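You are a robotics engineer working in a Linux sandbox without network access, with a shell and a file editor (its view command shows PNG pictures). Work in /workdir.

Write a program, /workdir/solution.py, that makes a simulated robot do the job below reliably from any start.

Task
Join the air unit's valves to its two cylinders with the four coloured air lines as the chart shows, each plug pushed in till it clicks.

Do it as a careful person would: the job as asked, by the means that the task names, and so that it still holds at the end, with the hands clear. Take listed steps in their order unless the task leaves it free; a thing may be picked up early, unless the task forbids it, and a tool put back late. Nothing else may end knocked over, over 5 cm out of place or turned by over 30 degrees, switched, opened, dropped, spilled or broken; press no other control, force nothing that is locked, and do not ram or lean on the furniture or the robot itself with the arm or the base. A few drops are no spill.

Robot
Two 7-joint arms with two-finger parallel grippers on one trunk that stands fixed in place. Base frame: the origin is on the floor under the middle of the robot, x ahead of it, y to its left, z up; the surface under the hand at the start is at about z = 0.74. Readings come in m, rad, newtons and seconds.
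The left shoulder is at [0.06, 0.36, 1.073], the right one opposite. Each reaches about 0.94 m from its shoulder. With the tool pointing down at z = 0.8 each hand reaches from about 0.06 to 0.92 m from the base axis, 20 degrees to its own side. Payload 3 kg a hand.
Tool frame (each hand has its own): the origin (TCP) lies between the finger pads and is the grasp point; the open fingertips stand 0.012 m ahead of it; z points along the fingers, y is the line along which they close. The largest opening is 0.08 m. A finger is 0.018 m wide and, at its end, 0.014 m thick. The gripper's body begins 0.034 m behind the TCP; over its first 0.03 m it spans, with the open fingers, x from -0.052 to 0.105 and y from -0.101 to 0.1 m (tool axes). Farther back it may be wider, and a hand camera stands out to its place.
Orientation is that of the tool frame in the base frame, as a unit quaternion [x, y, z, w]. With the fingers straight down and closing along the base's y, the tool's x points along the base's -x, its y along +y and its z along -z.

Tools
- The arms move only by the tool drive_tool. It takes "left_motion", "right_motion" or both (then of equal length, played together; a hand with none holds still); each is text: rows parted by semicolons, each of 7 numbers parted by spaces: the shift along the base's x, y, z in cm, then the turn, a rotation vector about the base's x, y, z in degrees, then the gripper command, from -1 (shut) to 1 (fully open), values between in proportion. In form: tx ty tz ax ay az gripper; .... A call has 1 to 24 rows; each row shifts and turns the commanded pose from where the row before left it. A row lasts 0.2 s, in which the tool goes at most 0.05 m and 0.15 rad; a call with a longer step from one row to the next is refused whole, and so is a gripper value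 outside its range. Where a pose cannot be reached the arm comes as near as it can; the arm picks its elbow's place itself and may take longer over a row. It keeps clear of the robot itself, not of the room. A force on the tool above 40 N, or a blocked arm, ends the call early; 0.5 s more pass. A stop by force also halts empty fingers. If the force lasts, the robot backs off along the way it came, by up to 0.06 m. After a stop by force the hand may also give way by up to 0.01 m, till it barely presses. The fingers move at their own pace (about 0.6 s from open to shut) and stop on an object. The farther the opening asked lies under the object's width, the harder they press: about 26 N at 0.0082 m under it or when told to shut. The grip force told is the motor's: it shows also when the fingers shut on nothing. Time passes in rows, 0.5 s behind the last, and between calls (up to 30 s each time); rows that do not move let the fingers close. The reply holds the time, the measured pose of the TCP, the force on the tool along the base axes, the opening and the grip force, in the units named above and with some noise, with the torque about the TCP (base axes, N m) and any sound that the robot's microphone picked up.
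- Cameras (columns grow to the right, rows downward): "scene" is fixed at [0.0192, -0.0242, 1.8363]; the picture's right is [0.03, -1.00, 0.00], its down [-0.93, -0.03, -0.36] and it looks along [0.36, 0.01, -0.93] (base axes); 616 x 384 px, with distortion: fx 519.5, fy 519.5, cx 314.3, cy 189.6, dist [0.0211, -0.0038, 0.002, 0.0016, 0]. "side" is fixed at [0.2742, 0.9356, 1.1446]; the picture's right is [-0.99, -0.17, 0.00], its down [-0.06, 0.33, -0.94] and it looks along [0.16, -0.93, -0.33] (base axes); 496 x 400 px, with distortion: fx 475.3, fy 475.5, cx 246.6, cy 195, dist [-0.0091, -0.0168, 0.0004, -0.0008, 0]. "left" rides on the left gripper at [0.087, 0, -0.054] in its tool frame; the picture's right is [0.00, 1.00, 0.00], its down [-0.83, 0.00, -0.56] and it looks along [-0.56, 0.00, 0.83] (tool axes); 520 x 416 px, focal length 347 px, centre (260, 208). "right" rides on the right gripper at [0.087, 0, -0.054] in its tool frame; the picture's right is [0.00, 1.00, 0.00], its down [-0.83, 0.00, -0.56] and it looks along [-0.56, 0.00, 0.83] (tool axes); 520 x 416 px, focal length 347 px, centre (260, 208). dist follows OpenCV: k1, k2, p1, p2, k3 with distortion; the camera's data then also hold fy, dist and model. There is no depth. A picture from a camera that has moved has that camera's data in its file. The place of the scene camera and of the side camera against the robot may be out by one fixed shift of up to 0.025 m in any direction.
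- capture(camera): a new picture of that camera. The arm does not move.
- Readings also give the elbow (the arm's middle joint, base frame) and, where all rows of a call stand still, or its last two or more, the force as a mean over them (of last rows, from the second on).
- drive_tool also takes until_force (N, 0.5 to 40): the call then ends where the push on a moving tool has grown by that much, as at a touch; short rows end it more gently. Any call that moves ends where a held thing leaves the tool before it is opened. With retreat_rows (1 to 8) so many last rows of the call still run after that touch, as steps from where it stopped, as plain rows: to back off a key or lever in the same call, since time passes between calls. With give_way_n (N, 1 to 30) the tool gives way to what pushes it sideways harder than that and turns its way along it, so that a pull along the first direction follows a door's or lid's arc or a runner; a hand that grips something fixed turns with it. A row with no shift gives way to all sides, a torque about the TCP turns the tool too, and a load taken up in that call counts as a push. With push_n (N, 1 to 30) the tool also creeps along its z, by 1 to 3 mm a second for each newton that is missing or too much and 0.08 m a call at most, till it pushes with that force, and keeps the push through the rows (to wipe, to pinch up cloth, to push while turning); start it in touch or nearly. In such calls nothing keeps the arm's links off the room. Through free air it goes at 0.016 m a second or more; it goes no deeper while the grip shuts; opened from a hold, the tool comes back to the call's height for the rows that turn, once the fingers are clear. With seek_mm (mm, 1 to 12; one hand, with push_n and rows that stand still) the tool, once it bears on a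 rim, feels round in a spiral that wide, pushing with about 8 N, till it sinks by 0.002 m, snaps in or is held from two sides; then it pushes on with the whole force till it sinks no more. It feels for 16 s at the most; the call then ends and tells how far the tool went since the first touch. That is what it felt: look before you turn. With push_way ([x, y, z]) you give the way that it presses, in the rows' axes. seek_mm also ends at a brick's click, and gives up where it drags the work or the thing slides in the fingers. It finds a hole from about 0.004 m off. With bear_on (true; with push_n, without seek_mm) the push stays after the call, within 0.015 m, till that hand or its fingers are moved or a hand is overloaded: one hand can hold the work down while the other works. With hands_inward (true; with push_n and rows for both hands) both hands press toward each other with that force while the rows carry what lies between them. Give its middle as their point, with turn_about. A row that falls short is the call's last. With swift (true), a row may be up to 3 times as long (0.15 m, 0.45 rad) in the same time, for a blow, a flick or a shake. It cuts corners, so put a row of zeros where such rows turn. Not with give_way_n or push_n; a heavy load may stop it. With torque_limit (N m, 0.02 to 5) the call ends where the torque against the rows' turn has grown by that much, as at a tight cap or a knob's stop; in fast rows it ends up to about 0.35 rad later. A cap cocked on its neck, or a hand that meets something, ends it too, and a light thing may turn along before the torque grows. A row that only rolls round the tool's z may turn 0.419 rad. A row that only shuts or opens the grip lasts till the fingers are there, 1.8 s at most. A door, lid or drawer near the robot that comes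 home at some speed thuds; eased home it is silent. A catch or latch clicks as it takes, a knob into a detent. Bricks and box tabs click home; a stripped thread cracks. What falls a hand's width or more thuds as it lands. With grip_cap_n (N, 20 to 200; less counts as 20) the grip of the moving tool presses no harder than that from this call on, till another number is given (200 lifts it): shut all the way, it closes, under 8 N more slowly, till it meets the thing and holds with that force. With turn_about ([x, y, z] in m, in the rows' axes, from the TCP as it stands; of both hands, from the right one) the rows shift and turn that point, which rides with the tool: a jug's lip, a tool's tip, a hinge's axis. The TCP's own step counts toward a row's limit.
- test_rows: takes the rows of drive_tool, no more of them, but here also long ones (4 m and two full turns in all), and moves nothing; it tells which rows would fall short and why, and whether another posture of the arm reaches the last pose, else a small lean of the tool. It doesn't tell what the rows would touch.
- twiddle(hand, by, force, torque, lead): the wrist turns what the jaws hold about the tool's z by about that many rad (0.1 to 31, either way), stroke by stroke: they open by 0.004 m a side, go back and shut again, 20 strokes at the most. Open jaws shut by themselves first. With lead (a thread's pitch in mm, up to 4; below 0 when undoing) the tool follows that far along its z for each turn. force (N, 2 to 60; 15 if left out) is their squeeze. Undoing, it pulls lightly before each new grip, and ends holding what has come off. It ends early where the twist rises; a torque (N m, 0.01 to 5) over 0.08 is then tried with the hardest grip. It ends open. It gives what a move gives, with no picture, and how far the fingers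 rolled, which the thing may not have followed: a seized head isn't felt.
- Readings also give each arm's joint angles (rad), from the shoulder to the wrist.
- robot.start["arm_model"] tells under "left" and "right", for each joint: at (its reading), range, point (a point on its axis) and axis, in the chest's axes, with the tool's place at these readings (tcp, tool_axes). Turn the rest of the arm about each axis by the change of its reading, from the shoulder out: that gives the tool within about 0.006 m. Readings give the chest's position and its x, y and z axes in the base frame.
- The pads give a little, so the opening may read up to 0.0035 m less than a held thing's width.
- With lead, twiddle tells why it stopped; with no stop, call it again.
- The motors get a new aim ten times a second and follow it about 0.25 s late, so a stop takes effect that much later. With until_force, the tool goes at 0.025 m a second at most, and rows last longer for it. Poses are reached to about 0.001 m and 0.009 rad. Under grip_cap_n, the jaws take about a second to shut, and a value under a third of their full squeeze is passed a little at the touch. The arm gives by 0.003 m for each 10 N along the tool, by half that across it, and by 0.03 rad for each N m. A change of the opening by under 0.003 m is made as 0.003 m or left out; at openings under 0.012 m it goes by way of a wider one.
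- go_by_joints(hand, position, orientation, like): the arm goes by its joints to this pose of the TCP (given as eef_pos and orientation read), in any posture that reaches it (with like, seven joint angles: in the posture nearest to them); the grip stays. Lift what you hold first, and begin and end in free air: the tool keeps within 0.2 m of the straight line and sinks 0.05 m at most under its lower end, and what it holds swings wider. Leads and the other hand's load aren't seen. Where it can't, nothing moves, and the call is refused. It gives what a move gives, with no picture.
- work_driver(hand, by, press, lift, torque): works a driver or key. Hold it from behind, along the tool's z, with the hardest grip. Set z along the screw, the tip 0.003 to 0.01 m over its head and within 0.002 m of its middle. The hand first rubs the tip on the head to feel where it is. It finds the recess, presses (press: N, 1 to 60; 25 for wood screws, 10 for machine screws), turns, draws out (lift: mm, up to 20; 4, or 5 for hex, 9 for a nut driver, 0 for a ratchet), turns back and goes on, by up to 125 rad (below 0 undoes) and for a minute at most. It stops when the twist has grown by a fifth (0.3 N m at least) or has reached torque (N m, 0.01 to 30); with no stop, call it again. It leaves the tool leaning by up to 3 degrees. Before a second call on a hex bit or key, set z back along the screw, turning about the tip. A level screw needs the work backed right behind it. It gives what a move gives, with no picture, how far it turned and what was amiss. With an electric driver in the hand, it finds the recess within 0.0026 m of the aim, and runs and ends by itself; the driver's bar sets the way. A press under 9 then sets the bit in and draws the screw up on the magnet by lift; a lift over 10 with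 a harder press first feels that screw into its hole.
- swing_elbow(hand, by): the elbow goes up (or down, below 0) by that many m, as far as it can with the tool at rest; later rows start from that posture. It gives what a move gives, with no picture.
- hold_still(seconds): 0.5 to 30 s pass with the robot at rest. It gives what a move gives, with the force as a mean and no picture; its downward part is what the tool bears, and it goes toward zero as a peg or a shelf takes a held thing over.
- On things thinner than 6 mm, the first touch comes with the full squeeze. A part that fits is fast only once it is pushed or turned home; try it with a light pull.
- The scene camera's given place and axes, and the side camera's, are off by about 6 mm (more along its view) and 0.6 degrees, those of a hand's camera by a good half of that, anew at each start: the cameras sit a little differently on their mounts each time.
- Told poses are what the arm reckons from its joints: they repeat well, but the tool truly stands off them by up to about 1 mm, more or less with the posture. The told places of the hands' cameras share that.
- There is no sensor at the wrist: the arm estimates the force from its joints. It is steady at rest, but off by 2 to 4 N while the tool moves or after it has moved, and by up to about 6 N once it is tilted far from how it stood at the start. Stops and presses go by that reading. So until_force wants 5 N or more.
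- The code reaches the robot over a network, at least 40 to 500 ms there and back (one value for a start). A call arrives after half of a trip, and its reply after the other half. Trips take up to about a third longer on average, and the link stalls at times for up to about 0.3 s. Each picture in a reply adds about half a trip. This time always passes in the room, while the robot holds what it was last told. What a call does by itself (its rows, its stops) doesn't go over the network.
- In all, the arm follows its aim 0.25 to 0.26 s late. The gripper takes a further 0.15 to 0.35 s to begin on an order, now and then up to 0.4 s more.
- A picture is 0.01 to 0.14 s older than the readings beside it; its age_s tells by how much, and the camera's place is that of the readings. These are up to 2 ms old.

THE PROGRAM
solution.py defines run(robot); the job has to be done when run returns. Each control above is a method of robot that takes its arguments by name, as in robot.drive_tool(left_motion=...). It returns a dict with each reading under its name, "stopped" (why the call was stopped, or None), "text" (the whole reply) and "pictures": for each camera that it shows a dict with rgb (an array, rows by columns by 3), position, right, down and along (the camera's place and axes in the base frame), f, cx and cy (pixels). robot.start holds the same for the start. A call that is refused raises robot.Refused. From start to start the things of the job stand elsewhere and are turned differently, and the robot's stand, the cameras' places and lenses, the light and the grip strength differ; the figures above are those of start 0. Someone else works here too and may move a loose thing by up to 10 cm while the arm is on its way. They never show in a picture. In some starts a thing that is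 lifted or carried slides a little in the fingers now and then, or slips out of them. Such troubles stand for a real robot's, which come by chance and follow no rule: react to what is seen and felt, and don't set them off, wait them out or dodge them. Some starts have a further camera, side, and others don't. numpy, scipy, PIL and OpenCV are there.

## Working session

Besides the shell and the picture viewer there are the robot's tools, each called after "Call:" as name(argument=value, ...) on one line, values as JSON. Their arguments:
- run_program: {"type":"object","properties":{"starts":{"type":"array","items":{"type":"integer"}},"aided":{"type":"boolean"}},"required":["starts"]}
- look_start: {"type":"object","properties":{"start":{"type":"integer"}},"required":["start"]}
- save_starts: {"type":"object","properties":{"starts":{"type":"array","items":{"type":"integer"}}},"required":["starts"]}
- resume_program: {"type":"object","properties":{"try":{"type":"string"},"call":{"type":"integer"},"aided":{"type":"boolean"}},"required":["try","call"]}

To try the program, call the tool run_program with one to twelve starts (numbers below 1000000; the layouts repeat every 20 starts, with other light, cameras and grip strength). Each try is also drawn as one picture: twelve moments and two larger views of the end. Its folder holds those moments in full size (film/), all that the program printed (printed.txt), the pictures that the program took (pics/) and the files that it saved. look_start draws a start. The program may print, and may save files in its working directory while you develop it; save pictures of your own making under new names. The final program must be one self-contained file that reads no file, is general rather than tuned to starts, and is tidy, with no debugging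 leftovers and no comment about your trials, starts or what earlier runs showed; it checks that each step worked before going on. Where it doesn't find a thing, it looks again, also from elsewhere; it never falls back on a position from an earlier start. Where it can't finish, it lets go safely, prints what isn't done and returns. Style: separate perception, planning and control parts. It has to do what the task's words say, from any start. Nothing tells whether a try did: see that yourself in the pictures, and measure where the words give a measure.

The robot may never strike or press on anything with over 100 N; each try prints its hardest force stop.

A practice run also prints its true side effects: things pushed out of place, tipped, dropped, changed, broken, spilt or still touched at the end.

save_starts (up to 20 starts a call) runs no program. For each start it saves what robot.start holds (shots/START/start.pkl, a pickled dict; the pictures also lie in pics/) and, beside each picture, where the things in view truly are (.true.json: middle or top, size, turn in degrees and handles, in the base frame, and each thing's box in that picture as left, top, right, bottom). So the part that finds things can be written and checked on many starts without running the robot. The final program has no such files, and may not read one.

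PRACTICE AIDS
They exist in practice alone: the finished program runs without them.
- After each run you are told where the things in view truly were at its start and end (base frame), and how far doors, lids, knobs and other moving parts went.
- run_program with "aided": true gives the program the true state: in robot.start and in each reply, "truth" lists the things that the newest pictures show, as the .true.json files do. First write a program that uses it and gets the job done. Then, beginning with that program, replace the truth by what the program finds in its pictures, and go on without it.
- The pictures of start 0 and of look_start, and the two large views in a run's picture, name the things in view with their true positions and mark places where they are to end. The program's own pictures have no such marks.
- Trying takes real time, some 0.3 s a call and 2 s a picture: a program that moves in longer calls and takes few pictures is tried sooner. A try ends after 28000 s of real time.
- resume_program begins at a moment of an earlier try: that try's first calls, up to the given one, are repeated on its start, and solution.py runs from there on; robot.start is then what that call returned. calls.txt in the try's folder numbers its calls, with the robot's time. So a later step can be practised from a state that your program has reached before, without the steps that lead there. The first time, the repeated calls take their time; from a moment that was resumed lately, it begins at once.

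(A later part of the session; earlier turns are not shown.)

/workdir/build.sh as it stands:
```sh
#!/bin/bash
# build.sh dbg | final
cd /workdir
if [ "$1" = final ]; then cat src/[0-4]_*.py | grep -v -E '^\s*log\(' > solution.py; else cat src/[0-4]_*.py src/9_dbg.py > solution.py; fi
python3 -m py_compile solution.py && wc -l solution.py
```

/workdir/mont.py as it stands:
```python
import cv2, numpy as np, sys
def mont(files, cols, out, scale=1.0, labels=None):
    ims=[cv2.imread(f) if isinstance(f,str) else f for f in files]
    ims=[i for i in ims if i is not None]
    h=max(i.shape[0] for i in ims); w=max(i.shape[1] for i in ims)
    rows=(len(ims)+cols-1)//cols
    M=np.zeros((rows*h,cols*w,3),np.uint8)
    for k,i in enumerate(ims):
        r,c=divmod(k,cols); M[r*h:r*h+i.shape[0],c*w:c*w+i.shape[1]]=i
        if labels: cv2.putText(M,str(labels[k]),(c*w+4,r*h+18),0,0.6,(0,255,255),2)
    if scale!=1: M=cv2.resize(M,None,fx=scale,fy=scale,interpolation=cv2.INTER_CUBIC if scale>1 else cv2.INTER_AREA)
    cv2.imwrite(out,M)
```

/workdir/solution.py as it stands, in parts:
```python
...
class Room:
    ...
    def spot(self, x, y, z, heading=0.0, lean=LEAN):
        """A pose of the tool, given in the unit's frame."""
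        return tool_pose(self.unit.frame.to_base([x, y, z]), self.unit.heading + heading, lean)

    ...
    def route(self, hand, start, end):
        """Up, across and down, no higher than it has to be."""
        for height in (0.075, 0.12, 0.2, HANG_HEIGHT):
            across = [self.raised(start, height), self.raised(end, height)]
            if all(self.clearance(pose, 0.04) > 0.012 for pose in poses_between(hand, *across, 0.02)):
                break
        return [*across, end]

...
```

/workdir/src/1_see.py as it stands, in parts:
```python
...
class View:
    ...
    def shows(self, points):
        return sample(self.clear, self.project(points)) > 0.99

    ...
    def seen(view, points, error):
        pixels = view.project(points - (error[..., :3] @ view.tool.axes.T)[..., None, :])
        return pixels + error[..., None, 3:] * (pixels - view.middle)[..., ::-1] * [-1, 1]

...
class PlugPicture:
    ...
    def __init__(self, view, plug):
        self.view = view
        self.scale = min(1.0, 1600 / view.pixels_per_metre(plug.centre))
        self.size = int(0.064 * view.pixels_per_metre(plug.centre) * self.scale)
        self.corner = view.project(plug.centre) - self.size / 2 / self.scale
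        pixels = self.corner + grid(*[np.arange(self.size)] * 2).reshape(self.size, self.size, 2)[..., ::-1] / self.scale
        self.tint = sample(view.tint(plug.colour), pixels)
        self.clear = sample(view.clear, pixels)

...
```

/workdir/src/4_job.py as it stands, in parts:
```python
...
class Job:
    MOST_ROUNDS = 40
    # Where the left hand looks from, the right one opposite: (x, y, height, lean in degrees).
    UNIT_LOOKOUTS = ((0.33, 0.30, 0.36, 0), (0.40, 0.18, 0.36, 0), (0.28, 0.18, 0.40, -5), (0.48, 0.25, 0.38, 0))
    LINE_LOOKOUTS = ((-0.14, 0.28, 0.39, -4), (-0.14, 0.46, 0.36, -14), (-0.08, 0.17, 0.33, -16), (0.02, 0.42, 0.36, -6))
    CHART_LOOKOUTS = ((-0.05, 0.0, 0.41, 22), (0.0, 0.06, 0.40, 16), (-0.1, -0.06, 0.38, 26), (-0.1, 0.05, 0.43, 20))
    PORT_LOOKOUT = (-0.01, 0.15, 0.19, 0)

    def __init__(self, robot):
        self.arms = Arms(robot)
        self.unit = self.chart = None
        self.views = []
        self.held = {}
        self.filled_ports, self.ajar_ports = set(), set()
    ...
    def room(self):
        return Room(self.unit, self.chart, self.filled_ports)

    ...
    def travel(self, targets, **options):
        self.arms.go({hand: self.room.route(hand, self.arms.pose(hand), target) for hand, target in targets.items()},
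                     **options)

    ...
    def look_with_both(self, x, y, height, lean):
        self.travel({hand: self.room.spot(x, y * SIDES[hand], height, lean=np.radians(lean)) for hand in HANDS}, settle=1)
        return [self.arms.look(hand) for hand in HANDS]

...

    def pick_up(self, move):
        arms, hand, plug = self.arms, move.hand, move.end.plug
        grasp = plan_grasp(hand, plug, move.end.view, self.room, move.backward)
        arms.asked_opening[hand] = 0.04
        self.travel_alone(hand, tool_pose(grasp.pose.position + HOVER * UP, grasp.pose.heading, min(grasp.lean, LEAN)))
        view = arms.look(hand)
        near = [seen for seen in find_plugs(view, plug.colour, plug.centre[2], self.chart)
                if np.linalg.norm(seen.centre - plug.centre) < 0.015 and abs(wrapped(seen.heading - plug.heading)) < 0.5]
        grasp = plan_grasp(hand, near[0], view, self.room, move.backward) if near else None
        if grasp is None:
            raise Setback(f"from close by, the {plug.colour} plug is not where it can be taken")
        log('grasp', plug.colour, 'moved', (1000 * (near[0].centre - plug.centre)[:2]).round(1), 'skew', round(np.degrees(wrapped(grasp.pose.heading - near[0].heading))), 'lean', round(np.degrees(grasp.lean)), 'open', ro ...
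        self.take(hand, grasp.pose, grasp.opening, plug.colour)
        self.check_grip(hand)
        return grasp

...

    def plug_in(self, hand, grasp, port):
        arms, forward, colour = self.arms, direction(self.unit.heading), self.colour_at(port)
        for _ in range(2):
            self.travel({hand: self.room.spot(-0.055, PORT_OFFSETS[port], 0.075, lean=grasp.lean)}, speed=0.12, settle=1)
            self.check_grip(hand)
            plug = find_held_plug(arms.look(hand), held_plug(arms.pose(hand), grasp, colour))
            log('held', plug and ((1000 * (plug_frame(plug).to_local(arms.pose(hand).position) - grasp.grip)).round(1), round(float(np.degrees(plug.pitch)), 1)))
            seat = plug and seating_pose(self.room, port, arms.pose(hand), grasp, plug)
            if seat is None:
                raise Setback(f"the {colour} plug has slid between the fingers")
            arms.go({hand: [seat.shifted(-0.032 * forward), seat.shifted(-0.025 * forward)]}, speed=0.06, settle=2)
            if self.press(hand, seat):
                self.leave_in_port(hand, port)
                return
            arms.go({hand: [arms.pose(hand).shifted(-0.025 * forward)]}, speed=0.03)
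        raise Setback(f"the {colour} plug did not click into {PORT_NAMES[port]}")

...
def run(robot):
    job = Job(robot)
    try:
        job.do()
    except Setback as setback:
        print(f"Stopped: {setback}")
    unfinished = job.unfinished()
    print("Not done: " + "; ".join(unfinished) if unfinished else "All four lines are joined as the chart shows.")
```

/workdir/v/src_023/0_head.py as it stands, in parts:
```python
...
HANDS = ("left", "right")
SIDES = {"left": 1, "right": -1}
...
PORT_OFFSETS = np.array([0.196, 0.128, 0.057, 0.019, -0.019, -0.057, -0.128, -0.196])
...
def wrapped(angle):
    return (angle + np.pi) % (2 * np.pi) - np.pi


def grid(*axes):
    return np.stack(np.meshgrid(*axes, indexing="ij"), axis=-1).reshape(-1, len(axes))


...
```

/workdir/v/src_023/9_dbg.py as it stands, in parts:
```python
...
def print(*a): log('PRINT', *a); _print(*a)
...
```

```bash
cd /workdir && python3 - <<'E'
def sub(p,a,b):
    s=open(p).read(); assert s.count(a)==1,(p,a); open(p,'w').write(s.replace(a,b))
sub('src/0_head.py','''chart shows.

Lengths are''','''chart shows.

Perception finds the unit, the chart, the plugs and the tubes in the pictures of the hand cameras.
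Planning picks the next plug, the hand, the grasp and the route. Control moves the arms and listens for clicks.
The job ties these together: it looks anew before each plug, and checks each grasp and each joint.

Lengths are''')
sub('src/1_see.py','''        pixels = self.corner + grid(*[np.arange(self.size)] * 2).reshape(self.size, self.size, 2)[..., ::-1] / self.scale
''','''        pixels = self.corner + np.dstack(np.meshgrid(np.arange(self.size), np.arange(self.size))) / self.scale
''')
sub('src/4_job.py','''    # Where the left hand looks from, the right one opposite: (x, y, height, lean in degrees).
''','''    # Where the left hand looks from, the right one opposite: (x, y, height over the table, lean in degrees).
    # The unit is sought from places in the base frame; the others are given in the unit's frame.
''')
sub('src/4_job.py','''(-0.08, 0.17, 0.33, -16), (0.02, 0.42, 0.36, -6))''','''(-0.08, 0.17, 0.33, -16),
                     (0.02, 0.42, 0.36, -6))''')
sub('src/4_job.py','''        self.travel({hand: self.room.spot(x, y * SIDES[hand], height, lean=np.radians(lean)) for hand in HANDS}, settle=1)
''','''        lookouts = {hand: self.room.spot(x, y * SIDES[hand], height, lean=np.radians(lean)) for hand in HANDS}
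        self.travel(lookouts, settle=1)
''')
sub('src/4_job.py','''                if np.linalg.norm(seen.centre - plug.centre) < 0.015 and abs(wrapped(seen.heading - plug.heading)) < 0.5]
''','''                if np.linalg.norm(seen.centre - plug.centre) < 0.015
                and abs(wrapped(seen.heading - plug.heading)) < 0.5]
''')
sub('src/4_job.py','''        for _ in range(2):
            self.travel({hand: self.room.spot(-0.055, PORT_OFFSETS[port], 0.075, lean=grasp.lean)}, speed=0.12, settle=1)
''','''        before_port = self.room.spot(-0.055, PORT_OFFSETS[port], 0.075, lean=grasp.lean)
        for _ in range(2):
            self.travel({hand: before_port}, speed=0.12, settle=1)
''')
sub('src/4_job.py','''    def plug_in(self, hand, grasp, port):
''','''    def plug_in(self, hand, grasp, port):
        """Looks how the plug sits between the fingers, lines it up with the port and pushes it home."""
''')
sub('src/4_job.py','''    def pick_up(self, move):
''','''    def pick_up(self, move):
        """Finds the plug again from close above it and takes it. Returns the grasp."""
''')
E
./build.sh final && awk 'length>120{print FILENAME": "FNR": "length}' solution.py; grep -n -i -E 'log\(|trial|start [0-9]|debug|TODO|earlier|run [0-9]' solution.py; python3 - <<'E'
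import numpy as np
exec(open('/workdir/solution.py').read())
n=7; print(np.array_equal(grid(*[np.arange(n)] * 2).reshape(n, n, 2)[..., ::-1], np.dstack(np.meshgrid(np.arange(n), np.arange(n)))))
E
cp solution.py v/final_a.py; rm -rf v/src_026; cp -r src v/src_026
```

```text
1466 solution.py
296:            trials = seen(view, points, error) + np.linspace(-reach, reach, 41)[:, None, None] * normals
297:            steps = contrast(cv2.GaussianBlur(view.grey, (0, 0), 0.7), trials, 0.6 * normals)
298:            pixels = trials[steps.argmax(0), np.arange(len(points))]
True
```

```bash
cd /workdir && sed -i 's/\btrials\b/probes/g' src/1_see.py && ./build.sh final && cp solution.py v/final_a.py && md5sum solution.py
```

```text
1466 solution.py
c2e63a6bf9d2d0c1e098d4879f70014b  solution.py
```

Call:
run_program(starts=[300,301,302,303,304,305,306,307,308,309,310,311])

```text
start 300: the program ran to its end; ended at 451 s after 209 calls; force stops 0; side effects: none; picture: runs/026_start300/film.png
truly, at the start (base frame, m): blue air line middle [0.473, -0.372, 0.743]; blue tube plug middle [0.556, -0.32, 0.747], turned -71.0 degrees; blue tube plug middle [0.57, -0.362, 0.747], turned -71.0 degrees; red air line middle [0.525, 0.464, 0.743]; red tube plug middle [0.617, 0.429, 0.747], turned -124.0 degrees; red tube plug middle [0.592, 0.392, 0.747], turned -124.0 degrees; yellow air line middle [0.363, 0.3, 0.743]; yellow tube plug middle [0.453, 0.339, 0.747], turned -80.0 degrees; yellow tube plug middle [0.461, 0.295, 0.747], turned -80.0 degrees; green air line middle [0.295, -0.468, 0.743]; green tube plug middle [0.381, -0.422, 0.747], turned -75.0 degrees; green tube plug middle [0.392, -0.465, 0.747], turned -75.0 degrees; air line chart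 middle [0.668, -0.043, 0.875], turned -100.0 degrees
truly, at the end (base frame, m): blue air line middle [0.34, 0.081, 0.761]; blue tube plug middle [0.431, 0.118, 0.782], turned -90.0 degrees; blue tube plug middle [0.431, 0.047, 0.782], turned -90.0 degrees; red air line middle [0.347, 0.097, 0.766]; red tube plug middle [0.431, 0.186, 0.782], turned -90.0 degrees; red tube plug middle [0.431, 0.009, 0.782], turned -90.0 degrees; yellow air line middle [0.347, -0.116, 0.765]; yellow tube plug middle [0.431, -0.029, 0.782], turned -90.0 degrees; yellow tube plug middle [0.431, -0.206, 0.782], turned -90.0 degrees; green air line middle [0.341, -0.1, 0.761]; green tube plug middle [0.431, -0.067, 0.782], turned -90.0 degrees; green tube plug middle [0.431, -0.138, 0.782], turned -90.0 degrees
All four lines are joined as the chart shows.

start 301: the program ran to its end; ended at 514 s after 210 calls; force stops 0; side effects: none; picture: runs/026_start301/film.png
truly, at the start (base frame, m): blue air line middle [0.526, -0.3, 0.743]; blue tube plug middle [0.624, -0.323, 0.747], turned -125.0 degrees; blue tube plug middle [0.599, -0.359, 0.747], turned -125.0 degrees; red air line middle [0.564, 0.349, 0.743]; red tube plug middle [0.658, 0.375, 0.747], turned -88.0 degrees; red tube plug middle [0.66, 0.331, 0.747], turned -88.0 degrees; yellow air line middle [0.38, 0.331, 0.743]; yellow tube plug middle [0.477, 0.34, 0.747], turned -98.0 degrees; yellow tube plug middle [0.471, 0.296, 0.747], turned -98.0 degrees; green air line middle [0.322, -0.455, 0.743]; green tube plug middle [0.403, -0.401, 0.747], turned -69.0 degrees; green tube plug middle [0.419, -0.442, 0.747], turned -69.0 degrees; air line chart middle [0.768, 0.031, 0.875],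 turned -102.0 degrees
truly, at the end (base frame, m): blue air line middle [0.392, 0.07, 0.761]; blue tube plug middle [0.482, 0.118, 0.782], turned -90.0 degrees; blue tube plug middle [0.482, 0.047, 0.782], turned -90.0 degrees; red air line middle [0.398, 0.097, 0.766]; red tube plug middle [0.482, 0.186, 0.782], turned -90.0 degrees; red tube plug middle [0.482, 0.009, 0.782], turned -90.0 degrees; yellow air line middle [0.397, -0.117, 0.766]; yellow tube plug middle [0.481, -0.029, 0.782], turned -90.0 degrees; yellow tube plug middle [0.481, -0.206, 0.782], turned -90.0 degrees; green air line middle [0.39, -0.101, 0.761]; green tube plug middle [0.481, -0.067, 0.782], turned -90.0 degrees; green tube plug middle [0.481, -0.138, 0.782], turned -90.0 degrees
All four lines are joined as the chart shows.

start 302: the program ran to its end; ended at 486 s after 208 calls; force stops 0; side effects: none; picture: runs/026_start302/film.png
truly, at the start (base frame, m): blue air line middle [0.273, -0.245, 0.743]; blue tube plug middle [0.364, -0.28, 0.747], turned -124.0 degrees; blue tube plug middle [0.34, -0.316, 0.747], turned -124.0 degrees; red air line middle [0.471, 0.348, 0.743]; red tube plug middle [0.569, 0.346, 0.747], turned -104.0 degrees; red tube plug middle [0.558, 0.303, 0.747], turned -104.0 degrees; yellow air line middle [0.375, 0.26, 0.743]; yellow tube plug middle [0.469, 0.234, 0.747], turned -118.0 degrees; yellow tube plug middle [0.449, 0.195, 0.747], turned -118.0 degrees; green air line middle [0.294, -0.447, 0.743]; green tube plug middle [0.384, -0.484, 0.747], turned -126.0 degrees; green tube plug middle [0.358, -0.52, 0.747], turned -126.0 degrees; air line chart middle [0.741, -0.07, 0.875], turned -81.0 degrees
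truly, at the end (base frame, m): blue air line middle [0.34, -0.019, 0.761]; blue tube plug middle [0.431, 0.018, 0.782], turned -90.0 degrees; blue tube plug middle [0.431, -0.053, 0.782], turned -90.0 degrees; red air line middle [0.347, -0.003, 0.766]; red tube plug middle [0.431, 0.086, 0.782], turned -90.0 degrees; red tube plug middle [0.431, -0.091, 0.782], turned -90.0 degrees; yellow air line middle [0.347, -0.217, 0.766]; yellow tube plug middle [0.431, -0.129, 0.782], turned -90.0 degrees; yellow tube plug middle [0.431, -0.306, 0.782], turned -90.0 degrees; green air line middle [0.34, -0.201, 0.761]; green tube plug middle [0.431, -0.167, 0.782], turned -90.0 degrees; green tube plug middle [0.431, -0.238, 0.782], turned -90.0 degrees
All four lines are joined as the chart shows.

start 303: the program ran to its end; ended at 501 s after 207 calls; force stops 0; side effects: none; picture: runs/026_start303/film.png
truly, at the start (base frame, m): blue air line middle [0.601, -0.263, 0.743]; blue tube plug middle [0.692, -0.228, 0.747], turned -82.0 degrees; blue tube plug middle [0.699, -0.271, 0.747], turned -82.0 degrees; red air line middle [0.598, 0.38, 0.743]; red tube plug middle [0.677, 0.439, 0.747], turned -66.0 degrees; red tube plug middle [0.694, 0.399, 0.747], turned -66.0 degrees; yellow air line middle [0.377, 0.24, 0.743]; yellow tube plug middle [0.467, 0.277, 0.747], turned -81.0 degrees; yellow tube plug middle [0.474, 0.234, 0.747], turned -81.0 degrees; green air line middle [0.443, -0.371, 0.743]; green tube plug middle [0.533, -0.335, 0.747], turned -81.0 degrees; green tube plug middle [0.54, -0.378, 0.747], turned -81.0 degrees
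truly, at the end (base frame, m): blue air line middle [0.441, 0.131, 0.76]; blue tube plug middle [0.531, 0.168, 0.781], turned -90.0 degrees; blue tube plug middle [0.532, 0.097, 0.782], turned -90.0 degrees; red air line middle [0.447, 0.147, 0.764]; red tube plug middle [0.531, 0.236, 0.781], turned -90.0 degrees; red tube plug middle [0.531, 0.059, 0.782], turned -90.0 degrees; yellow air line middle [0.447, -0.067, 0.765]; yellow tube plug middle [0.531, 0.021, 0.782], turned -90.0 degrees; yellow tube plug middle [0.531, -0.156, 0.782], turned -90.0 degrees; green air line middle [0.44, -0.052, 0.76]; green tube plug middle [0.531, -0.017, 0.782], turned -90.0 degrees; green tube plug middle [0.531, -0.088, 0.782], turned -90.0 degrees
All four lines are joined as the chart shows.

start 304: the program ran to its end; ended at 507 s after 209 calls; force stops 0; side effects: none; picture: runs/026_start304/film.png
truly, at the start (base frame, m): blue air line middle [0.579, -0.239, 0.743]; blue tube plug middle [0.679, -0.234, 0.747], turned -112.0 degrees; blue tube plug middle [0.663, -0.274, 0.747], turned -111.0 degrees; red air line middle [0.608, 0.32, 0.743]; red tube plug middle [0.689, 0.361, 0.747], turned -62.0 degrees; red tube plug middle [0.71, 0.322, 0.747], turned -62.0 degrees; yellow air line middle [0.409, 0.393, 0.743]; yellow tube plug middle [0.501, 0.362, 0.747], turned -122.0 degrees; yellow tube plug middle [0.478, 0.324, 0.747], turned -122.0 degrees; green air line middle [0.44, -0.383, 0.743]; green tube plug middle [0.527, -0.34, 0.747], turned -77.0 degrees; green tube plug middle [0.537, -0.383, 0.747], turned -77.0 degrees; air line chart middle [0.869, 0.026, 0.875], turned -96.0 degrees
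truly, at the end (base frame, m): blue air line middle [0.443, 0.117, 0.761]; blue tube plug middle [0.531, 0.168, 0.782], turned -90.0 degrees; blue tube plug middle [0.531, 0.097, 0.782], turned -90.0 degrees; red air line middle [0.448, 0.153, 0.766]; red tube plug middle [0.531, 0.236, 0.782], turned -90.0 degrees; red tube plug middle [0.531, 0.059, 0.782], turned -90.0 degrees; yellow air line middle [0.447, -0.066, 0.766]; yellow tube plug middle [0.531, 0.021, 0.782], turned -90.0 degrees; yellow tube plug middle [0.531, -0.156, 0.782], turned -90.0 degrees; green air line middle [0.441, -0.051, 0.761]; green tube plug middle [0.531, -0.017, 0.782], turned -90.0 degrees; green tube plug middle [0.531, -0.088, 0.782], turned -90.0 degrees
All four lines are joined as the chart shows.

start 305: the program ran to its end; ended at 537 s after 234 calls; force stops 0; side effects: none; picture: runs/026_start305/film.png
truly, at the start (base frame, m): blue air line middle [0.509, -0.15, 0.746]; blue tube plug middle [0.605, -0.125, 0.747], turned -93.0 degrees; blue tube plug middle [0.603, -0.169, 0.747], turned -93.0 degrees; red air line middle [0.414, 0.501, 0.743]; red tube plug middle [0.496, 0.555, 0.747], turned -69.0 degrees; red tube plug middle [0.511, 0.514, 0.747], turned -69.0 degrees; yellow air line middle [0.312, 0.431, 0.743]; yellow tube plug middle [0.409, 0.442, 0.747], turned -96.0 degrees; yellow tube plug middle [0.404, 0.398, 0.747], turned -96.0 degrees; green air line middle [0.501, -0.325, 0.743]; green tube plug middle [0.579, -0.266, 0.747], turned -66.0 degrees; green tube plug middle [0.597, -0.306, 0.747], turned -66.0 degrees; air line chart middle [0.742, 0.122, 0.875], turned -93.0 degrees
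truly, at the end (base frame, m): blue air line middle [0.388, 0.213, 0.764]; blue tube plug middle [0.431, 0.218, 0.782], turned -90.0 degrees; blue tube plug middle [0.431, 0.147, 0.782], turned -90.0 degrees; red air line middle [0.349, 0.198, 0.762]; red tube plug middle [0.431, 0.286, 0.782], turned -91.0 degrees; red tube plug middle [0.431, 0.109, 0.782], turned -90.0 degrees; yellow air line middle [0.349, -0.021, 0.765]; yellow tube plug middle [0.431, 0.071, 0.782], turned -90.0 degrees; yellow tube plug middle [0.431, -0.106, 0.782], turned -90.0 degrees; green air line middle [0.341, 0.0, 0.761]; green tube plug middle [0.431, 0.033, 0.782], turned -90.0 degrees; green tube plug middle [0.431, -0.038, 0.782], turned -90.0 degrees
Setback: the yellow plug has slid between the fingers
All four lines are joined as the chart shows.

start 306: the program ran to its end; ended at 506 s after 208 calls; force stops 0; side effects: none; picture: runs/026_start306/film.png
truly, at the start (base frame, m): blue air line middle [0.454, -0.204, 0.743]; blue tube plug middle [0.548, -0.229, 0.747], turned -118.0 degrees; blue tube plug middle [0.528, -0.268, 0.747], turned -118.0 degrees; red air line middle [0.515, 0.421, 0.743]; red tube plug middle [0.578, 0.495, 0.747], turned -53.0 degrees; red tube plug middle [0.605, 0.46, 0.747], turned -53.0 degrees; yellow air line middle [0.665, 0.351, 0.743]; yellow tube plug middle [0.763, 0.35, 0.747], turned -103.0 degrees; yellow tube plug middle [0.753, 0.307, 0.747], turned -103.0 degrees; green air line middle [0.622, -0.291, 0.743]; green tube plug middle [0.716, -0.267, 0.747], turned -89.0 degrees; green tube plug middle [0.717, -0.31, 0.747], turned -89.0 degrees
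truly, at the end (base frame, m): blue air line middle [0.49, 0.131, 0.761]; blue tube plug middle [0.582, 0.168, 0.782], turned -90.0 degrees; blue tube plug middle [0.582, 0.097, 0.782], turned -90.0 degrees; red air line middle [0.497, 0.147, 0.766]; red tube plug middle [0.582, 0.236, 0.782], turned -90.0 degrees; red tube plug middle [0.582, 0.059, 0.782], turned -90.0 degrees; yellow air line middle [0.497, -0.067, 0.766]; yellow tube plug middle [0.582, 0.021, 0.782], turned -90.0 degrees; yellow tube plug middle [0.581, -0.156, 0.782], turned -90.0 degrees; green air line middle [0.49, -0.051, 0.761]; green tube plug middle [0.581, -0.017, 0.782], turned -90.0 degrees; green tube plug middle [0.581, -0.088, 0.782], turned -90.0 degrees
All four lines are joined as the chart shows.

start 307: the program ran to its end; ended at 458 s after 208 calls; force stops 0; side effects: none; picture: runs/026_start307/film.png
truly, at the start (base frame, m): blue air line middle [0.485, -0.19, 0.743]; blue tube plug middle [0.58, -0.21, 0.747], turned -115.0 degrees; blue tube plug middle [0.562, -0.25, 0.747], turned -115.0 degrees; red air line middle [0.628, 0.495, 0.743]; red tube plug middle [0.726, 0.498, 0.747], turned -102.0 degrees; red tube plug middle [0.717, 0.454, 0.747], turned -102.0 degrees; yellow air line middle [0.611, 0.367, 0.743]; yellow tube plug middle [0.693, 0.403, 0.747], turned -64.0 degrees; yellow tube plug middle [0.712, 0.364, 0.747], turned -64.0 degrees; green air line middle [0.632, -0.362, 0.743]; green tube plug middle [0.696, -0.288, 0.747], turned -54.0 degrees; green tube plug middle [0.722, -0.324, 0.747], turned -54.0 degrees; air line chart middle [0.828, 0.115, 0.875], turned -90.0 degrees
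truly, at the end (base frame, m): blue air line middle [0.491, 0.181, 0.761]; blue tube plug middle [0.582, 0.218, 0.782], turned -90.0 degrees; blue tube plug middle [0.581, 0.147, 0.782], turned -90.0 degrees; red air line middle [0.498, 0.197, 0.766]; red tube plug middle [0.582, 0.286, 0.782], turned -90.0 degrees; red tube plug middle [0.582, 0.109, 0.782], turned -90.0 degrees; yellow air line middle [0.499, -0.01, 0.766]; yellow tube plug middle [0.582, 0.071, 0.782], turned -90.0 degrees; yellow tube plug middle [0.581, -0.106, 0.782], turned -90.0 degrees; green air line middle [0.49, -0.001, 0.761]; green tube plug middle [0.582, 0.033, 0.782], turned -90.0 degrees; green tube plug middle [0.581, -0.038, 0.782], turned -90.0 degrees
All four lines are joined as the chart shows.

start 308: the program ran to its end; ended at 476 s after 210 calls; force stops 0; side effects: none; picture: runs/026_start308/film.png
truly, at the start (base frame, m): blue air line middle [0.314, -0.205, 0.743]; blue tube plug middle [0.41, -0.222, 0.747], turned -113.0 degrees; blue tube plug middle [0.392, -0.262, 0.747], turned -113.0 degrees; red air line middle [0.498, 0.465, 0.743]; red tube plug middle [0.595, 0.479, 0.747], turned -95.0 degrees; red tube plug middle [0.591, 0.435, 0.747], turned -95.0 degrees; yellow air line middle [0.554, 0.358, 0.743]; yellow tube plug middle [0.652, 0.361, 0.747], turned -101.0 degrees; yellow tube plug middle [0.644, 0.318, 0.747], turned -101.0 degrees; green air line middle [0.406, -0.357, 0.743]; green tube plug middle [0.503, -0.369, 0.747], turned -110.0 degrees; green tube plug middle [0.487, -0.411, 0.747], turned -110.0 degrees; air line chart middle [0.771, -0.076, 0.875], turned -89.0 degrees; levelling foot middle [0.908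, -0.371, 0.775], turned -87.0 degrees
truly, at the end (base frame, m): blue air line middle [0.39, 0.131, 0.761]; blue tube plug middle [0.482, 0.168, 0.782], turned -90.0 degrees; blue tube plug middle [0.481, 0.097, 0.782], turned -90.0 degrees; red air line middle [0.397, 0.148, 0.766]; red tube plug middle [0.482, 0.236, 0.782], turned -90.0 degrees; red tube plug middle [0.481, 0.059, 0.782], turned -91.0 degrees; yellow air line middle [0.397, -0.067, 0.766]; yellow tube plug middle [0.481, 0.021, 0.782], turned -90.0 degrees; yellow tube plug middle [0.481, -0.156, 0.782], turned -90.0 degrees; green air line middle [0.39, -0.051, 0.761]; green tube plug middle [0.481, -0.017, 0.782], turned -90.0 degrees; green tube plug middle [0.481, -0.088, 0.782], turned -90.0 degrees
All four lines are joined as the chart shows.

start 309: the program ran to its end; ended at 568 s after 255 calls; force stops 1, the hardest at 40 N; side effects: none; picture: runs/026_start309/film.png
truly, at the start (base frame, m): blue air line middle [0.507, -0.405, 0.743]; blue tube plug middle [0.593, -0.376, 0.747], turned -71.0 degrees; blue tube plug middle [0.607, -0.417, 0.747], turned -71.0 degrees; red air line middle [0.569, 0.289, 0.743]; red tube plug middle [0.655, 0.327, 0.747], turned -80.0 degrees; red tube plug middle [0.663, 0.283, 0.747], turned -80.0 degrees; yellow air line middle [0.406, 0.298, 0.743]; yellow tube plug middle [0.504, 0.29, 0.747], turned -108.0 degrees; yellow tube plug middle [0.49, 0.248, 0.747], turned -108.0 degrees; green air line middle [0.379, -0.485, 0.743]; green tube plug middle [0.466, -0.439, 0.747], turned -76.0 degrees; green tube plug middle [0.477, -0.482, 0.747], turned -76.0 degrees; air line chart middle [0.714, -0.094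, 0.875], turned -96.0 degrees
truly, at the end (base frame, m): blue air line middle [0.393, 0.047, 0.761]; blue tube plug middle [0.481, 0.068, 0.782], turned -90.0 degrees; blue tube plug middle [0.481, -0.003, 0.782], turned -90.0 degrees; red air line middle [0.399, 0.048, 0.766]; red tube plug middle [0.481, 0.136, 0.782], turned -90.0 degrees; red tube plug middle [0.481, -0.041, 0.782], turned -90.0 degrees; yellow air line middle [0.397, -0.166, 0.765]; yellow tube plug middle [0.481, -0.079, 0.782], turned -90.0 degrees; yellow tube plug middle [0.481, -0.256, 0.781], turned -90.0 degrees; green air line middle [0.391, -0.156, 0.761]; green tube plug middle [0.481, -0.117, 0.782], turned -90.0 degrees; green tube plug middle [0.481, -0.188, 0.782], turned -90.0 degrees
Setback: the fingers are 0.0287 m apart, which is not a plug's width
Setback: the hand met something on its way down to the green line
Setback: the hand met something on its way down to the green line
All four lines are joined as the chart shows.

start 310: the program ran to its end; ended at 520 s after 236 calls; force stops 0; side effects: none; picture: runs/026_start310/film.png
truly, at the start (base frame, m): blue air line middle [0.472, -0.33, 0.743]; blue tube plug middle [0.568, -0.312, 0.747], turned -93.0 degrees; blue tube plug middle [0.566, -0.356, 0.747], turned -93.0 degrees; red air line middle [0.661, 0.411, 0.743]; red tube plug middle [0.752, 0.375, 0.747], turned -125.0 degrees; red tube plug middle [0.727, 0.339, 0.747], turned -125.0 degrees; yellow air line middle [0.555, 0.361, 0.743]; yellow tube plug middle [0.653, 0.353, 0.747], turned -108.0 degrees; yellow tube plug middle [0.64, 0.311, 0.747], turned -108.0 degrees; green air line middle [0.403, -0.407, 0.743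]; green tube plug middle [0.496, -0.378, 0.747], turned -86.0 degrees; green tube plug middle [0.499, -0.422, 0.747], turned -86.0 degrees; air line chart middle [0.803, -0.107, 0.875], turned -91.0 degrees
truly, at the end (base frame, m): blue air line middle [0.49, 0.08, 0.761]; blue tube plug middle [0.582, 0.118, 0.782], turned -90.0 degrees; blue tube plug middle [0.582, 0.047, 0.782], turned -90.0 degrees; red air line middle [0.497, 0.097, 0.766]; red tube plug middle [0.582, 0.186, 0.782], turned -90.0 degrees; red tube plug middle [0.581, 0.009, 0.782], turned -90.0 degrees; yellow air line middle [0.498, -0.116, 0.764]; yellow tube plug middle [0.581, -0.029, 0.782], turned -90.0 degrees; yellow tube plug middle [0.581, -0.206, 0.782], turned -90.0 degrees; green air line middle [0.494, -0.114, 0.761]; green tube plug middle [0.581, -0.067, 0.782], turned -90.0 degrees; green tube plug middle [0.581, -0.138, 0.782], turned -89.0 degrees
Setback: the right hand ended 0.077 m short (stopped in row 5 (right hand): the held thing left the tool; the commanded pose is now the measured one)
All four lines are joined as the chart shows.

start 311: the program ran to its end; ended at 478 s after 207 calls; force stops 0; side effects: none; picture: runs/026_start311/film.png
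truly, at the start (base frame, m): blue air line middle [0.588, -0.281, 0.743]; blue tube plug middle [0.665, -0.222, 0.747], turned -65.0 degrees; blue tube plug middle [0.683, -0.262, 0.747], turned -65.0 degrees; red air line middle [0.542, 0.417, 0.743]; red tube plug middle [0.624, 0.471, 0.747], turned -70.0 degrees; red tube plug middle [0.639, 0.429, 0.747], turned -69.0 degrees; yellow air line middle [0.462, 0.372, 0.744]; yellow tube plug middle [0.561, 0.375, 0.747], turned -101.0 degrees; yellow tube plug middle [0.551, 0.329, 0.747], turned -103.0 degrees; green air line middle [0.55, -0.382, 0.743]; green tube plug middle [0.648, -0.38, 0.747], turned -102.0 degrees; green tube plug middle [0.639, -0.423, 0.747], turned -102.0 degrees; air line chart middle [0.804, 0.013, 0.875], turned -87.0 degrees
truly, at the end (base frame, m): blue air line middle [0.44, 0.131, 0.761]; blue tube plug middle [0.531, 0.168, 0.782], turned -90.0 degrees; blue tube plug middle [0.531, 0.097, 0.782], turned -90.0 degrees; red air line middle [0.448, 0.147, 0.766]; red tube plug middle [0.531, 0.236, 0.782], turned -90.0 degrees; red tube plug middle [0.531, 0.059, 0.782], turned -90.0 degrees; yellow air line middle [0.447, -0.068, 0.766]; yellow tube plug middle [0.531, 0.021, 0.782], turned -90.0 degrees; yellow tube plug middle [0.531, -0.156, 0.782], turned -90.0 degrees; green air line middle [0.44, -0.051, 0.761]; green tube plug middle [0.531, -0.017, 0.782], turned -90.0 degrees; green tube plug middle [0.531, -0.088, 0.782], turned -90.0 degrees
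All four lines are joined as the chart shows.
```

```bash
cd /workdir && ls runs/026_start309/pics/*.png | xargs -n1 basename | tr '\n' ' '; echo; sed -n '1,140p' runs/026_start309/calls.txt | awk '{printf "%s:%s:%s ", $1,$2,substr($4,1,1)}'; echo;  ls runs/026_start305/pics/*.png | xargs -n1 basename | tail -8 | tr '\n' ' '
```

```text
000_left.png 000_right.png 000_scene.png 000_side.png 001_left.png 002_right.png 004_left.png 005_right.png 008_left.png 009_right.png 011_left.png 014_left.png 015_right.png 017_right.png 034_right.png 049_right.png 052_left.png 053_right.png 055_left.png 075_left.png 076_right.png 078_left.png 079_right.png 082_right.png 089_right.png 103_right.png 105_left.png 106_right.png 108_left.png 121_left.png 134_left.png 136_left.png 137_right.png 140_right.png 146_right.png 159_right.png 162_left.png 163_right.png 165_right.png 172_left.png 173_right.png 175_left.png 176_right.png 178_right.png 185_left.png 186_right.png 188_left.png 189_right.png 191_right.png 202_right.png 215_right.png 217_left.png 218_right.png 220_right.png 227_right.png 239_right.png 241_left.png 242_right.png 245_left.png 257_left.png 271_left.png 273_left.png 274_right.png 276_right.png 282_right.png 294_right.png 297_left.png 298_right.png 
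1:0.1:c 2:0.4:c 3:2.6:d 4:2.8:c 5:3.7:c 6:7.3:d 7:7.5:c 8:7.8:c 9:11.2:d 10:11.4:c 11:14.1:d 12:14.3:c 13:14.6:c 14:18.9:d 15:19.1:c 16:21.1:d 17:22.8:d 18:24.4:d 19:26.2:d 20:29.9:d 21:35.1:d 22:40.7:d 23:41.8:d 24:46.7:d 25:48.6:d 26:48.8:c 27:50.8:d 28:53.0:d 29:55.2:d 30:57.8:d 31:60.4:d 32:62.3:d 33:67.8:d 34:73.3:d 35:75.8:d 36:78.2:d 37:78.3:c 38:81.7:d 39:81.8:c 40:82.1:c 41:86.2:d 42:86.4:c 43:88.4:d 44:90.1:d 45:91.6:d 46:92.8:d 47:94.3:d 48:98.0:d 49:100.1:d 50:105.6:d 51:111.1:d 52:113.4:d 53:114.5:d 54:117.3:d 55:120.5:d 56:120.7:c 57:121.0:c 58:123.6:d 59:123.8:c 60:124.1:c 61:129.2:d 62:129.3:c 63:131.2:d 64:132.9:d 65:134.2:d 66:135.9:d 67:138.2:d 68:138.4:c 69:140.4:d 70:142.4:d 71:146.1:d 72:147.8:d 73:150.1:d 74:152.0:d 75:157.5:d 76:162.9:d 77:165.4:d 78:167.9:d 79:168.1:c 80:171.8:d 81:172.0:c 82:172.2:c 83:176.4:d 84:176.5:c 85:178.5:d 86:180.2:d 87:181.9:d 88:183.4:d 89:187.3:d 90:192.2:d 91:195.5:d 92:201.0:d 93:203.0:d 94:203.2:c 95:205.2:d 96:208.1:d 97:210.3:d 98:212.5:d 99:214.9:d 100:216.8:d 101:222.3:d 102:227.8:d 103:230.4:d 104:232.7:d 105:232.8:c 106:235.9:d 107:236.1:c 108:236.4:c 109:241.1:d 110:241.3:c 111:243.3:d 112:245.0:d 113:246.5:d 114:248.2:d 115:252.1:d 116:252.3:c 117:254.3:d 118:256.6:d 119:259.9:d 120:261.4:d 121:263.7:d 122:265.6:d 123:271.1:d 124:276.6:d 125:279.1:d 126:281.6:d 127:281.8:c 128:285.6:d 129:285.8:c 130:286.1:c 131:289.8:d 132:290.0:c 133:291.9:d 134:293.8:d 135:294.9:d 136:298.0:d 137:301.1:d 138:301.3:c 139:301.6:c 140:304.3:d 
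247_left.png 249_left.png 250_right.png 252_right.png 259_right.png 271_right.png 273_left.png 274_right.png 
```

View /workdir/runs/026_start309/film.png

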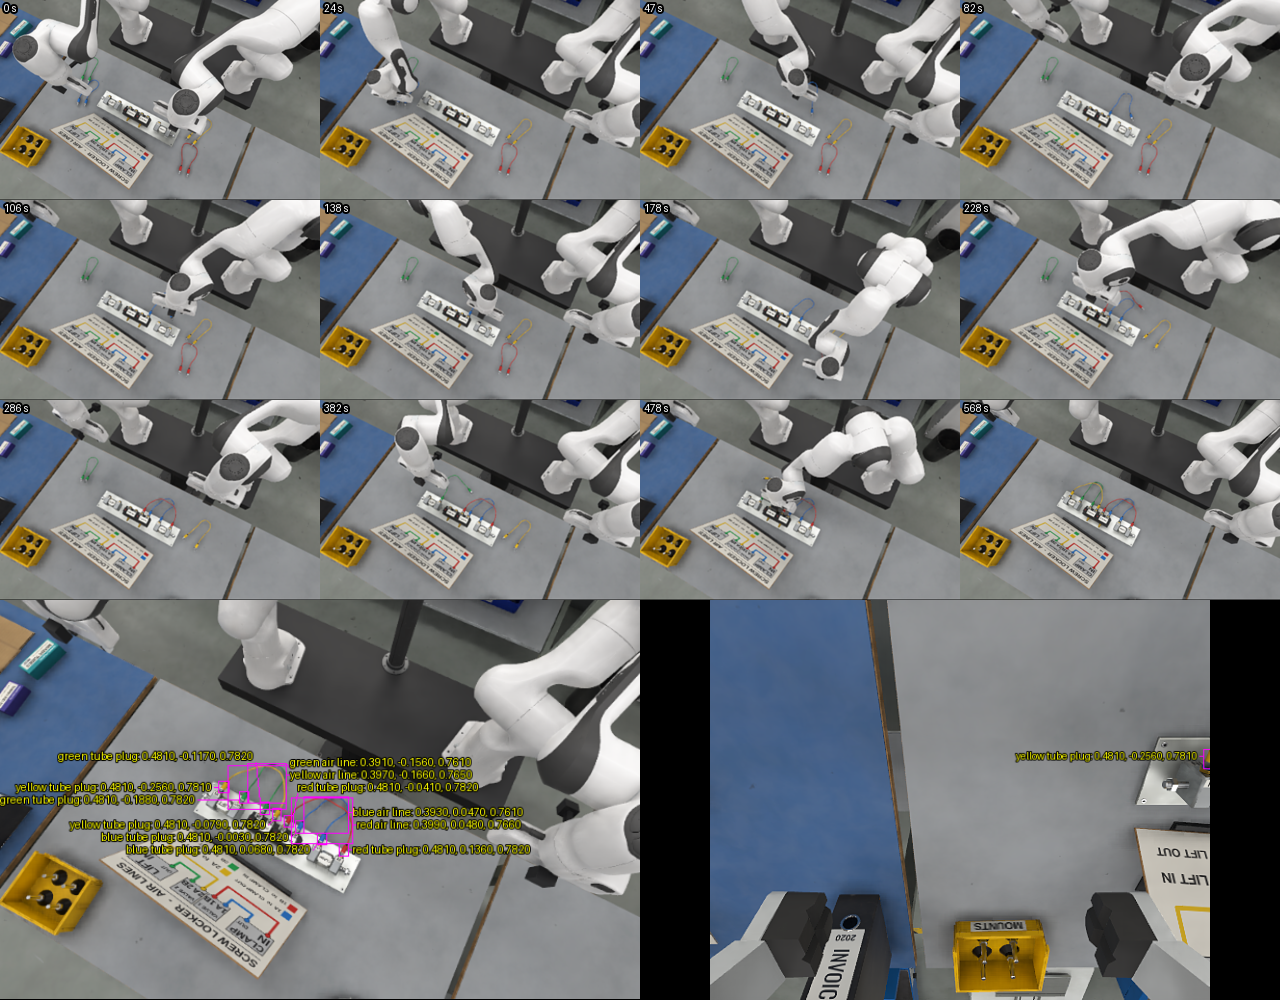

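```bash
cd /workdir && python3 - <<'E'
from mont import mont
d='runs/026_start309/pics/'
fs=['052_left','055_left','078_left','163_right','165_right','176_right','178_right','191_right']
mont([d+f+'.png' for f in fs],4,'v/m.png',0.85,fs)
import json
for f in fs:
    j=json.load(open(d+f+'.json')); print(f,[round(x,3) for x in j['position']],[round(x,2) for x in j['along']])
E
```

```text
052_left [0.273, 0.222, 1.187] [0.5, -0.0, -0.86]
055_left [0.34, 0.097, 0.886] [0.64, 0.1, -0.76]
078_left [0.272, 0.222, 1.186] [0.51, -0.0, -0.86]
163_right [0.269, -0.337, 1.187] [0.51, -0.0, -0.86]
165_right [0.366, -0.461, 0.886] [0.64, 0.04, -0.77]
176_right [0.271, -0.338, 1.186] [0.51, -0.0, -0.86]
178_right [0.365, -0.46, 0.887] [0.64, 0.04, -0.77]
191_right [0.377, -0.509, 0.886] [0.63, 0.16, -0.76]
```

View /workdir/v/m.png

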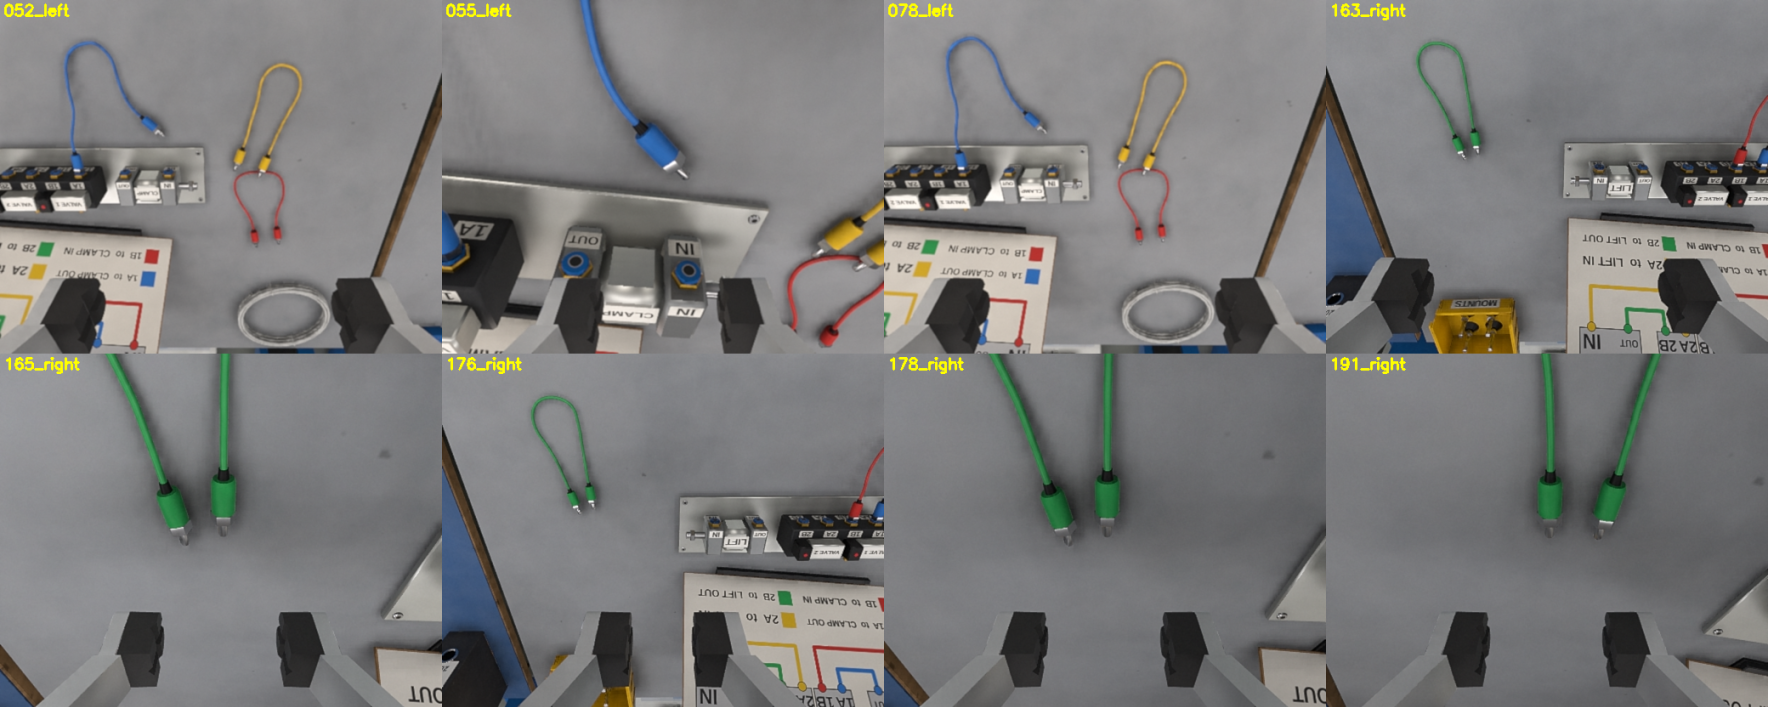

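```bash
cd /workdir && cat > solution.py <<'E'
def run(robot):
    for l in robot.start['text'].splitlines():
        if not l.startswith(('chest','truth')) and 'elbow' not in l: print(l[:230])
    print([ (t['name'],t['centre'],t['yaw'],t['tilt']) for t in robot.start.get('truth',[]) if 'plug' in t['name'] and t['name'][0] in 'bg'])
E
```

```text
(no output)
```

Call:
resume_program(try="026_start309", call=46, aided=true)

```text
start 309: the program ran to its end; ended at 93 s after 0 calls; force stops 1, the hardest at 40 N; side effects: none; picture: runs/027_start309/film.png
truly, at the start (base frame, m): blue air line middle [0.507, -0.405, 0.743]; blue tube plug middle [0.593, -0.376, 0.747], turned -71.0 degrees; blue tube plug middle [0.607, -0.417, 0.747], turned -71.0 degrees; red air line middle [0.569, 0.289, 0.743]; red tube plug middle [0.655, 0.327, 0.747], turned -80.0 degrees; red tube plug middle [0.663, 0.283, 0.747], turned -80.0 degrees; yellow air line middle [0.406, 0.298, 0.743]; yellow tube plug middle [0.504, 0.29, 0.747], turned -108.0 degrees; yellow tube plug middle [0.49, 0.248, 0.747], turned -108.0 degrees; green air line middle [0.379, -0.485, 0.743]; green tube plug middle [0.466, -0.439, 0.747], turned -76.0 degrees; green tube plug middle [0.477, -0.482, 0.747], turned -76.0 degrees; air line chart middle [0.714, -0.094, 0.875], turned -96.0 degrees
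truly, at the end (base frame, m): blue air line middle [0.371, 0.03, 0.752]; blue tube plug middle [0.481, -0.003, 0.782], turned -90.0 degrees; red air line middle [0.569, 0.289, 0.743]; red tube plug middle [0.655, 0.327, 0.747], turned -80.0 degrees; red tube plug middle [0.663, 0.283, 0.747], turned -80.0 degrees; yellow air line middle [0.406, 0.298, 0.743]; yellow tube plug middle [0.504, 0.29, 0.747], turned -108.0 degrees; yellow tube plug middle [0.49, 0.248, 0.747], turned -108.0 degrees; green air line middle [0.379, -0.486, 0.743]; green tube plug middle [0.467, -0.454, 0.747], turned -87.0 degrees; green tube plug middle [0.477, -0.482, 0.747], turned -76.0 degrees; air line chart middle [0.714, -0.094, 0.875], turned -96.0 degrees
time: 92.8
left_eef_pos: [0.4306, 0.1099, 0.7535]
left_orientation: [-0.084, 0.995, 0.005, 0.054]
left_contact_force: [1.8, -1.4, 3.2]
left_mean force: [-1.26, -1.97, 4.44]
left_wrist_torque: [0.14, 0.22, 0.03]
left_opening: 0.0287
left_finger_force: 0.1
left_joint angles: [0.599, 0.449, -0.068, 2.536, -0.511, 0.086, 1.215]
right_eef_pos: [0.372, -0.579, 1.1081]
right_orientation: [0.005, 1.0, -0.001, 0.0]
right_contact_force: [1.3, 1.0, -0.9]
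right_mean force: [1.97, 1.63, -1.82]
right_wrist_torque: [-0.26, 0.48, 0.01]
right_opening: 0.0798
right_finger_force: 0.1
right_joint angles: [-0.209, -0.583, -0.353, 2.505, -0.208, 1.197, -0.419]
left joints allow a turn about the tool's z of: [5.411, -2.094]
stops so far: 1, the hardest at 40 N
stopped in row 1 (left hand): the force on the tool passed its limit at 40 N (the readings are from after the stop); the commanded pose is now the measured one
[('blue tube plug', [0.431, 0.11, 0.747], -46.0, 90), ('blue tube plug', [0.481, -0.003, 0.782], -90.0, 90), ('green tube plug', [0.467, -0.454, 0.747], -87.0, 90), ('green tube plug', [0.477, -0.482, 0.747], -76.0, 90)]
```

Call:
resume_program(try="026_start309", call=45, aided=true)

```text
start 309: the program ran to its end; ended at 92 s after 0 calls; force stops 0; side effects: none; picture: runs/028_start309/film.png
truly, at the start (base frame, m): blue air line middle [0.507, -0.405, 0.743]; blue tube plug middle [0.593, -0.376, 0.747], turned -71.0 degrees; blue tube plug middle [0.607, -0.417, 0.747], turned -71.0 degrees; red air line middle [0.569, 0.289, 0.743]; red tube plug middle [0.655, 0.327, 0.747], turned -80.0 degrees; red tube plug middle [0.663, 0.283, 0.747], turned -80.0 degrees; yellow air line middle [0.406, 0.298, 0.743]; yellow tube plug middle [0.504, 0.29, 0.747], turned -108.0 degrees; yellow tube plug middle [0.49, 0.248, 0.747], turned -108.0 degrees; green air line middle [0.379, -0.485, 0.743]; green tube plug middle [0.466, -0.439, 0.747], turned -76.0 degrees; green tube plug middle [0.477, -0.482, 0.747], turned -76.0 degrees; air line chart middle [0.714, -0.094, 0.875], turned -96.0 degrees
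truly, at the end (base frame, m): blue air line middle [0.372, 0.031, 0.752]; blue tube plug middle [0.481, -0.003, 0.782], turned -90.0 degrees; red air line middle [0.569, 0.289, 0.743]; red tube plug middle [0.655, 0.327, 0.747], turned -80.0 degrees; red tube plug middle [0.663, 0.283, 0.747], turned -80.0 degrees; yellow air line middle [0.406, 0.298, 0.743]; yellow tube plug middle [0.504, 0.29, 0.747], turned -108.0 degrees; yellow tube plug middle [0.49, 0.248, 0.747], turned -108.0 degrees; green air line middle [0.379, -0.486, 0.743]; green tube plug middle [0.467, -0.454, 0.747], turned -87.0 degrees; green tube plug middle [0.477, -0.482, 0.747], turned -76.0 degrees; air line chart middle [0.714, -0.094, 0.875], turned -96.0 degrees
time: 91.6
left_eef_pos: [0.4301, 0.1094, 0.7535]
left_orientation: [-0.085, 0.995, 0.006, 0.054]
left_contact_force: [0.6, -2.1, 1.2]
left_wrist_torque: [0.25, 0.23, -0.05]
left_opening: 0.043
left_finger_force: 0.2
left_joint angles: [0.599, 0.447, -0.065, 2.536, -0.51, 0.091, 1.216]
right_eef_pos: [0.3718, -0.5791, 1.1079]
right_orientation: [0.005, 1.0, -0.001, 0.0]
right_contact_force: [2.1, 1.8, -1.8]
right_wrist_torque: [-0.33, 0.54, -0.01]
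right_opening: 0.0798
right_finger_force: 0.1
right_joint angles: [-0.209, -0.583, -0.353, 2.505, -0.208, 1.197, -0.419]
left joints allow a turn about the tool's z of: [5.411, -2.094]
[('blue tube plug', [0.432, 0.112, 0.747], -44.0, 90), ('blue tube plug', [0.481, -0.003, 0.782], -90.0, 90), ('green tube plug', [0.467, -0.454, 0.747], -87.0, 90), ('green tube plug', [0.477, -0.482, 0.747], -76.0, 90)]
```

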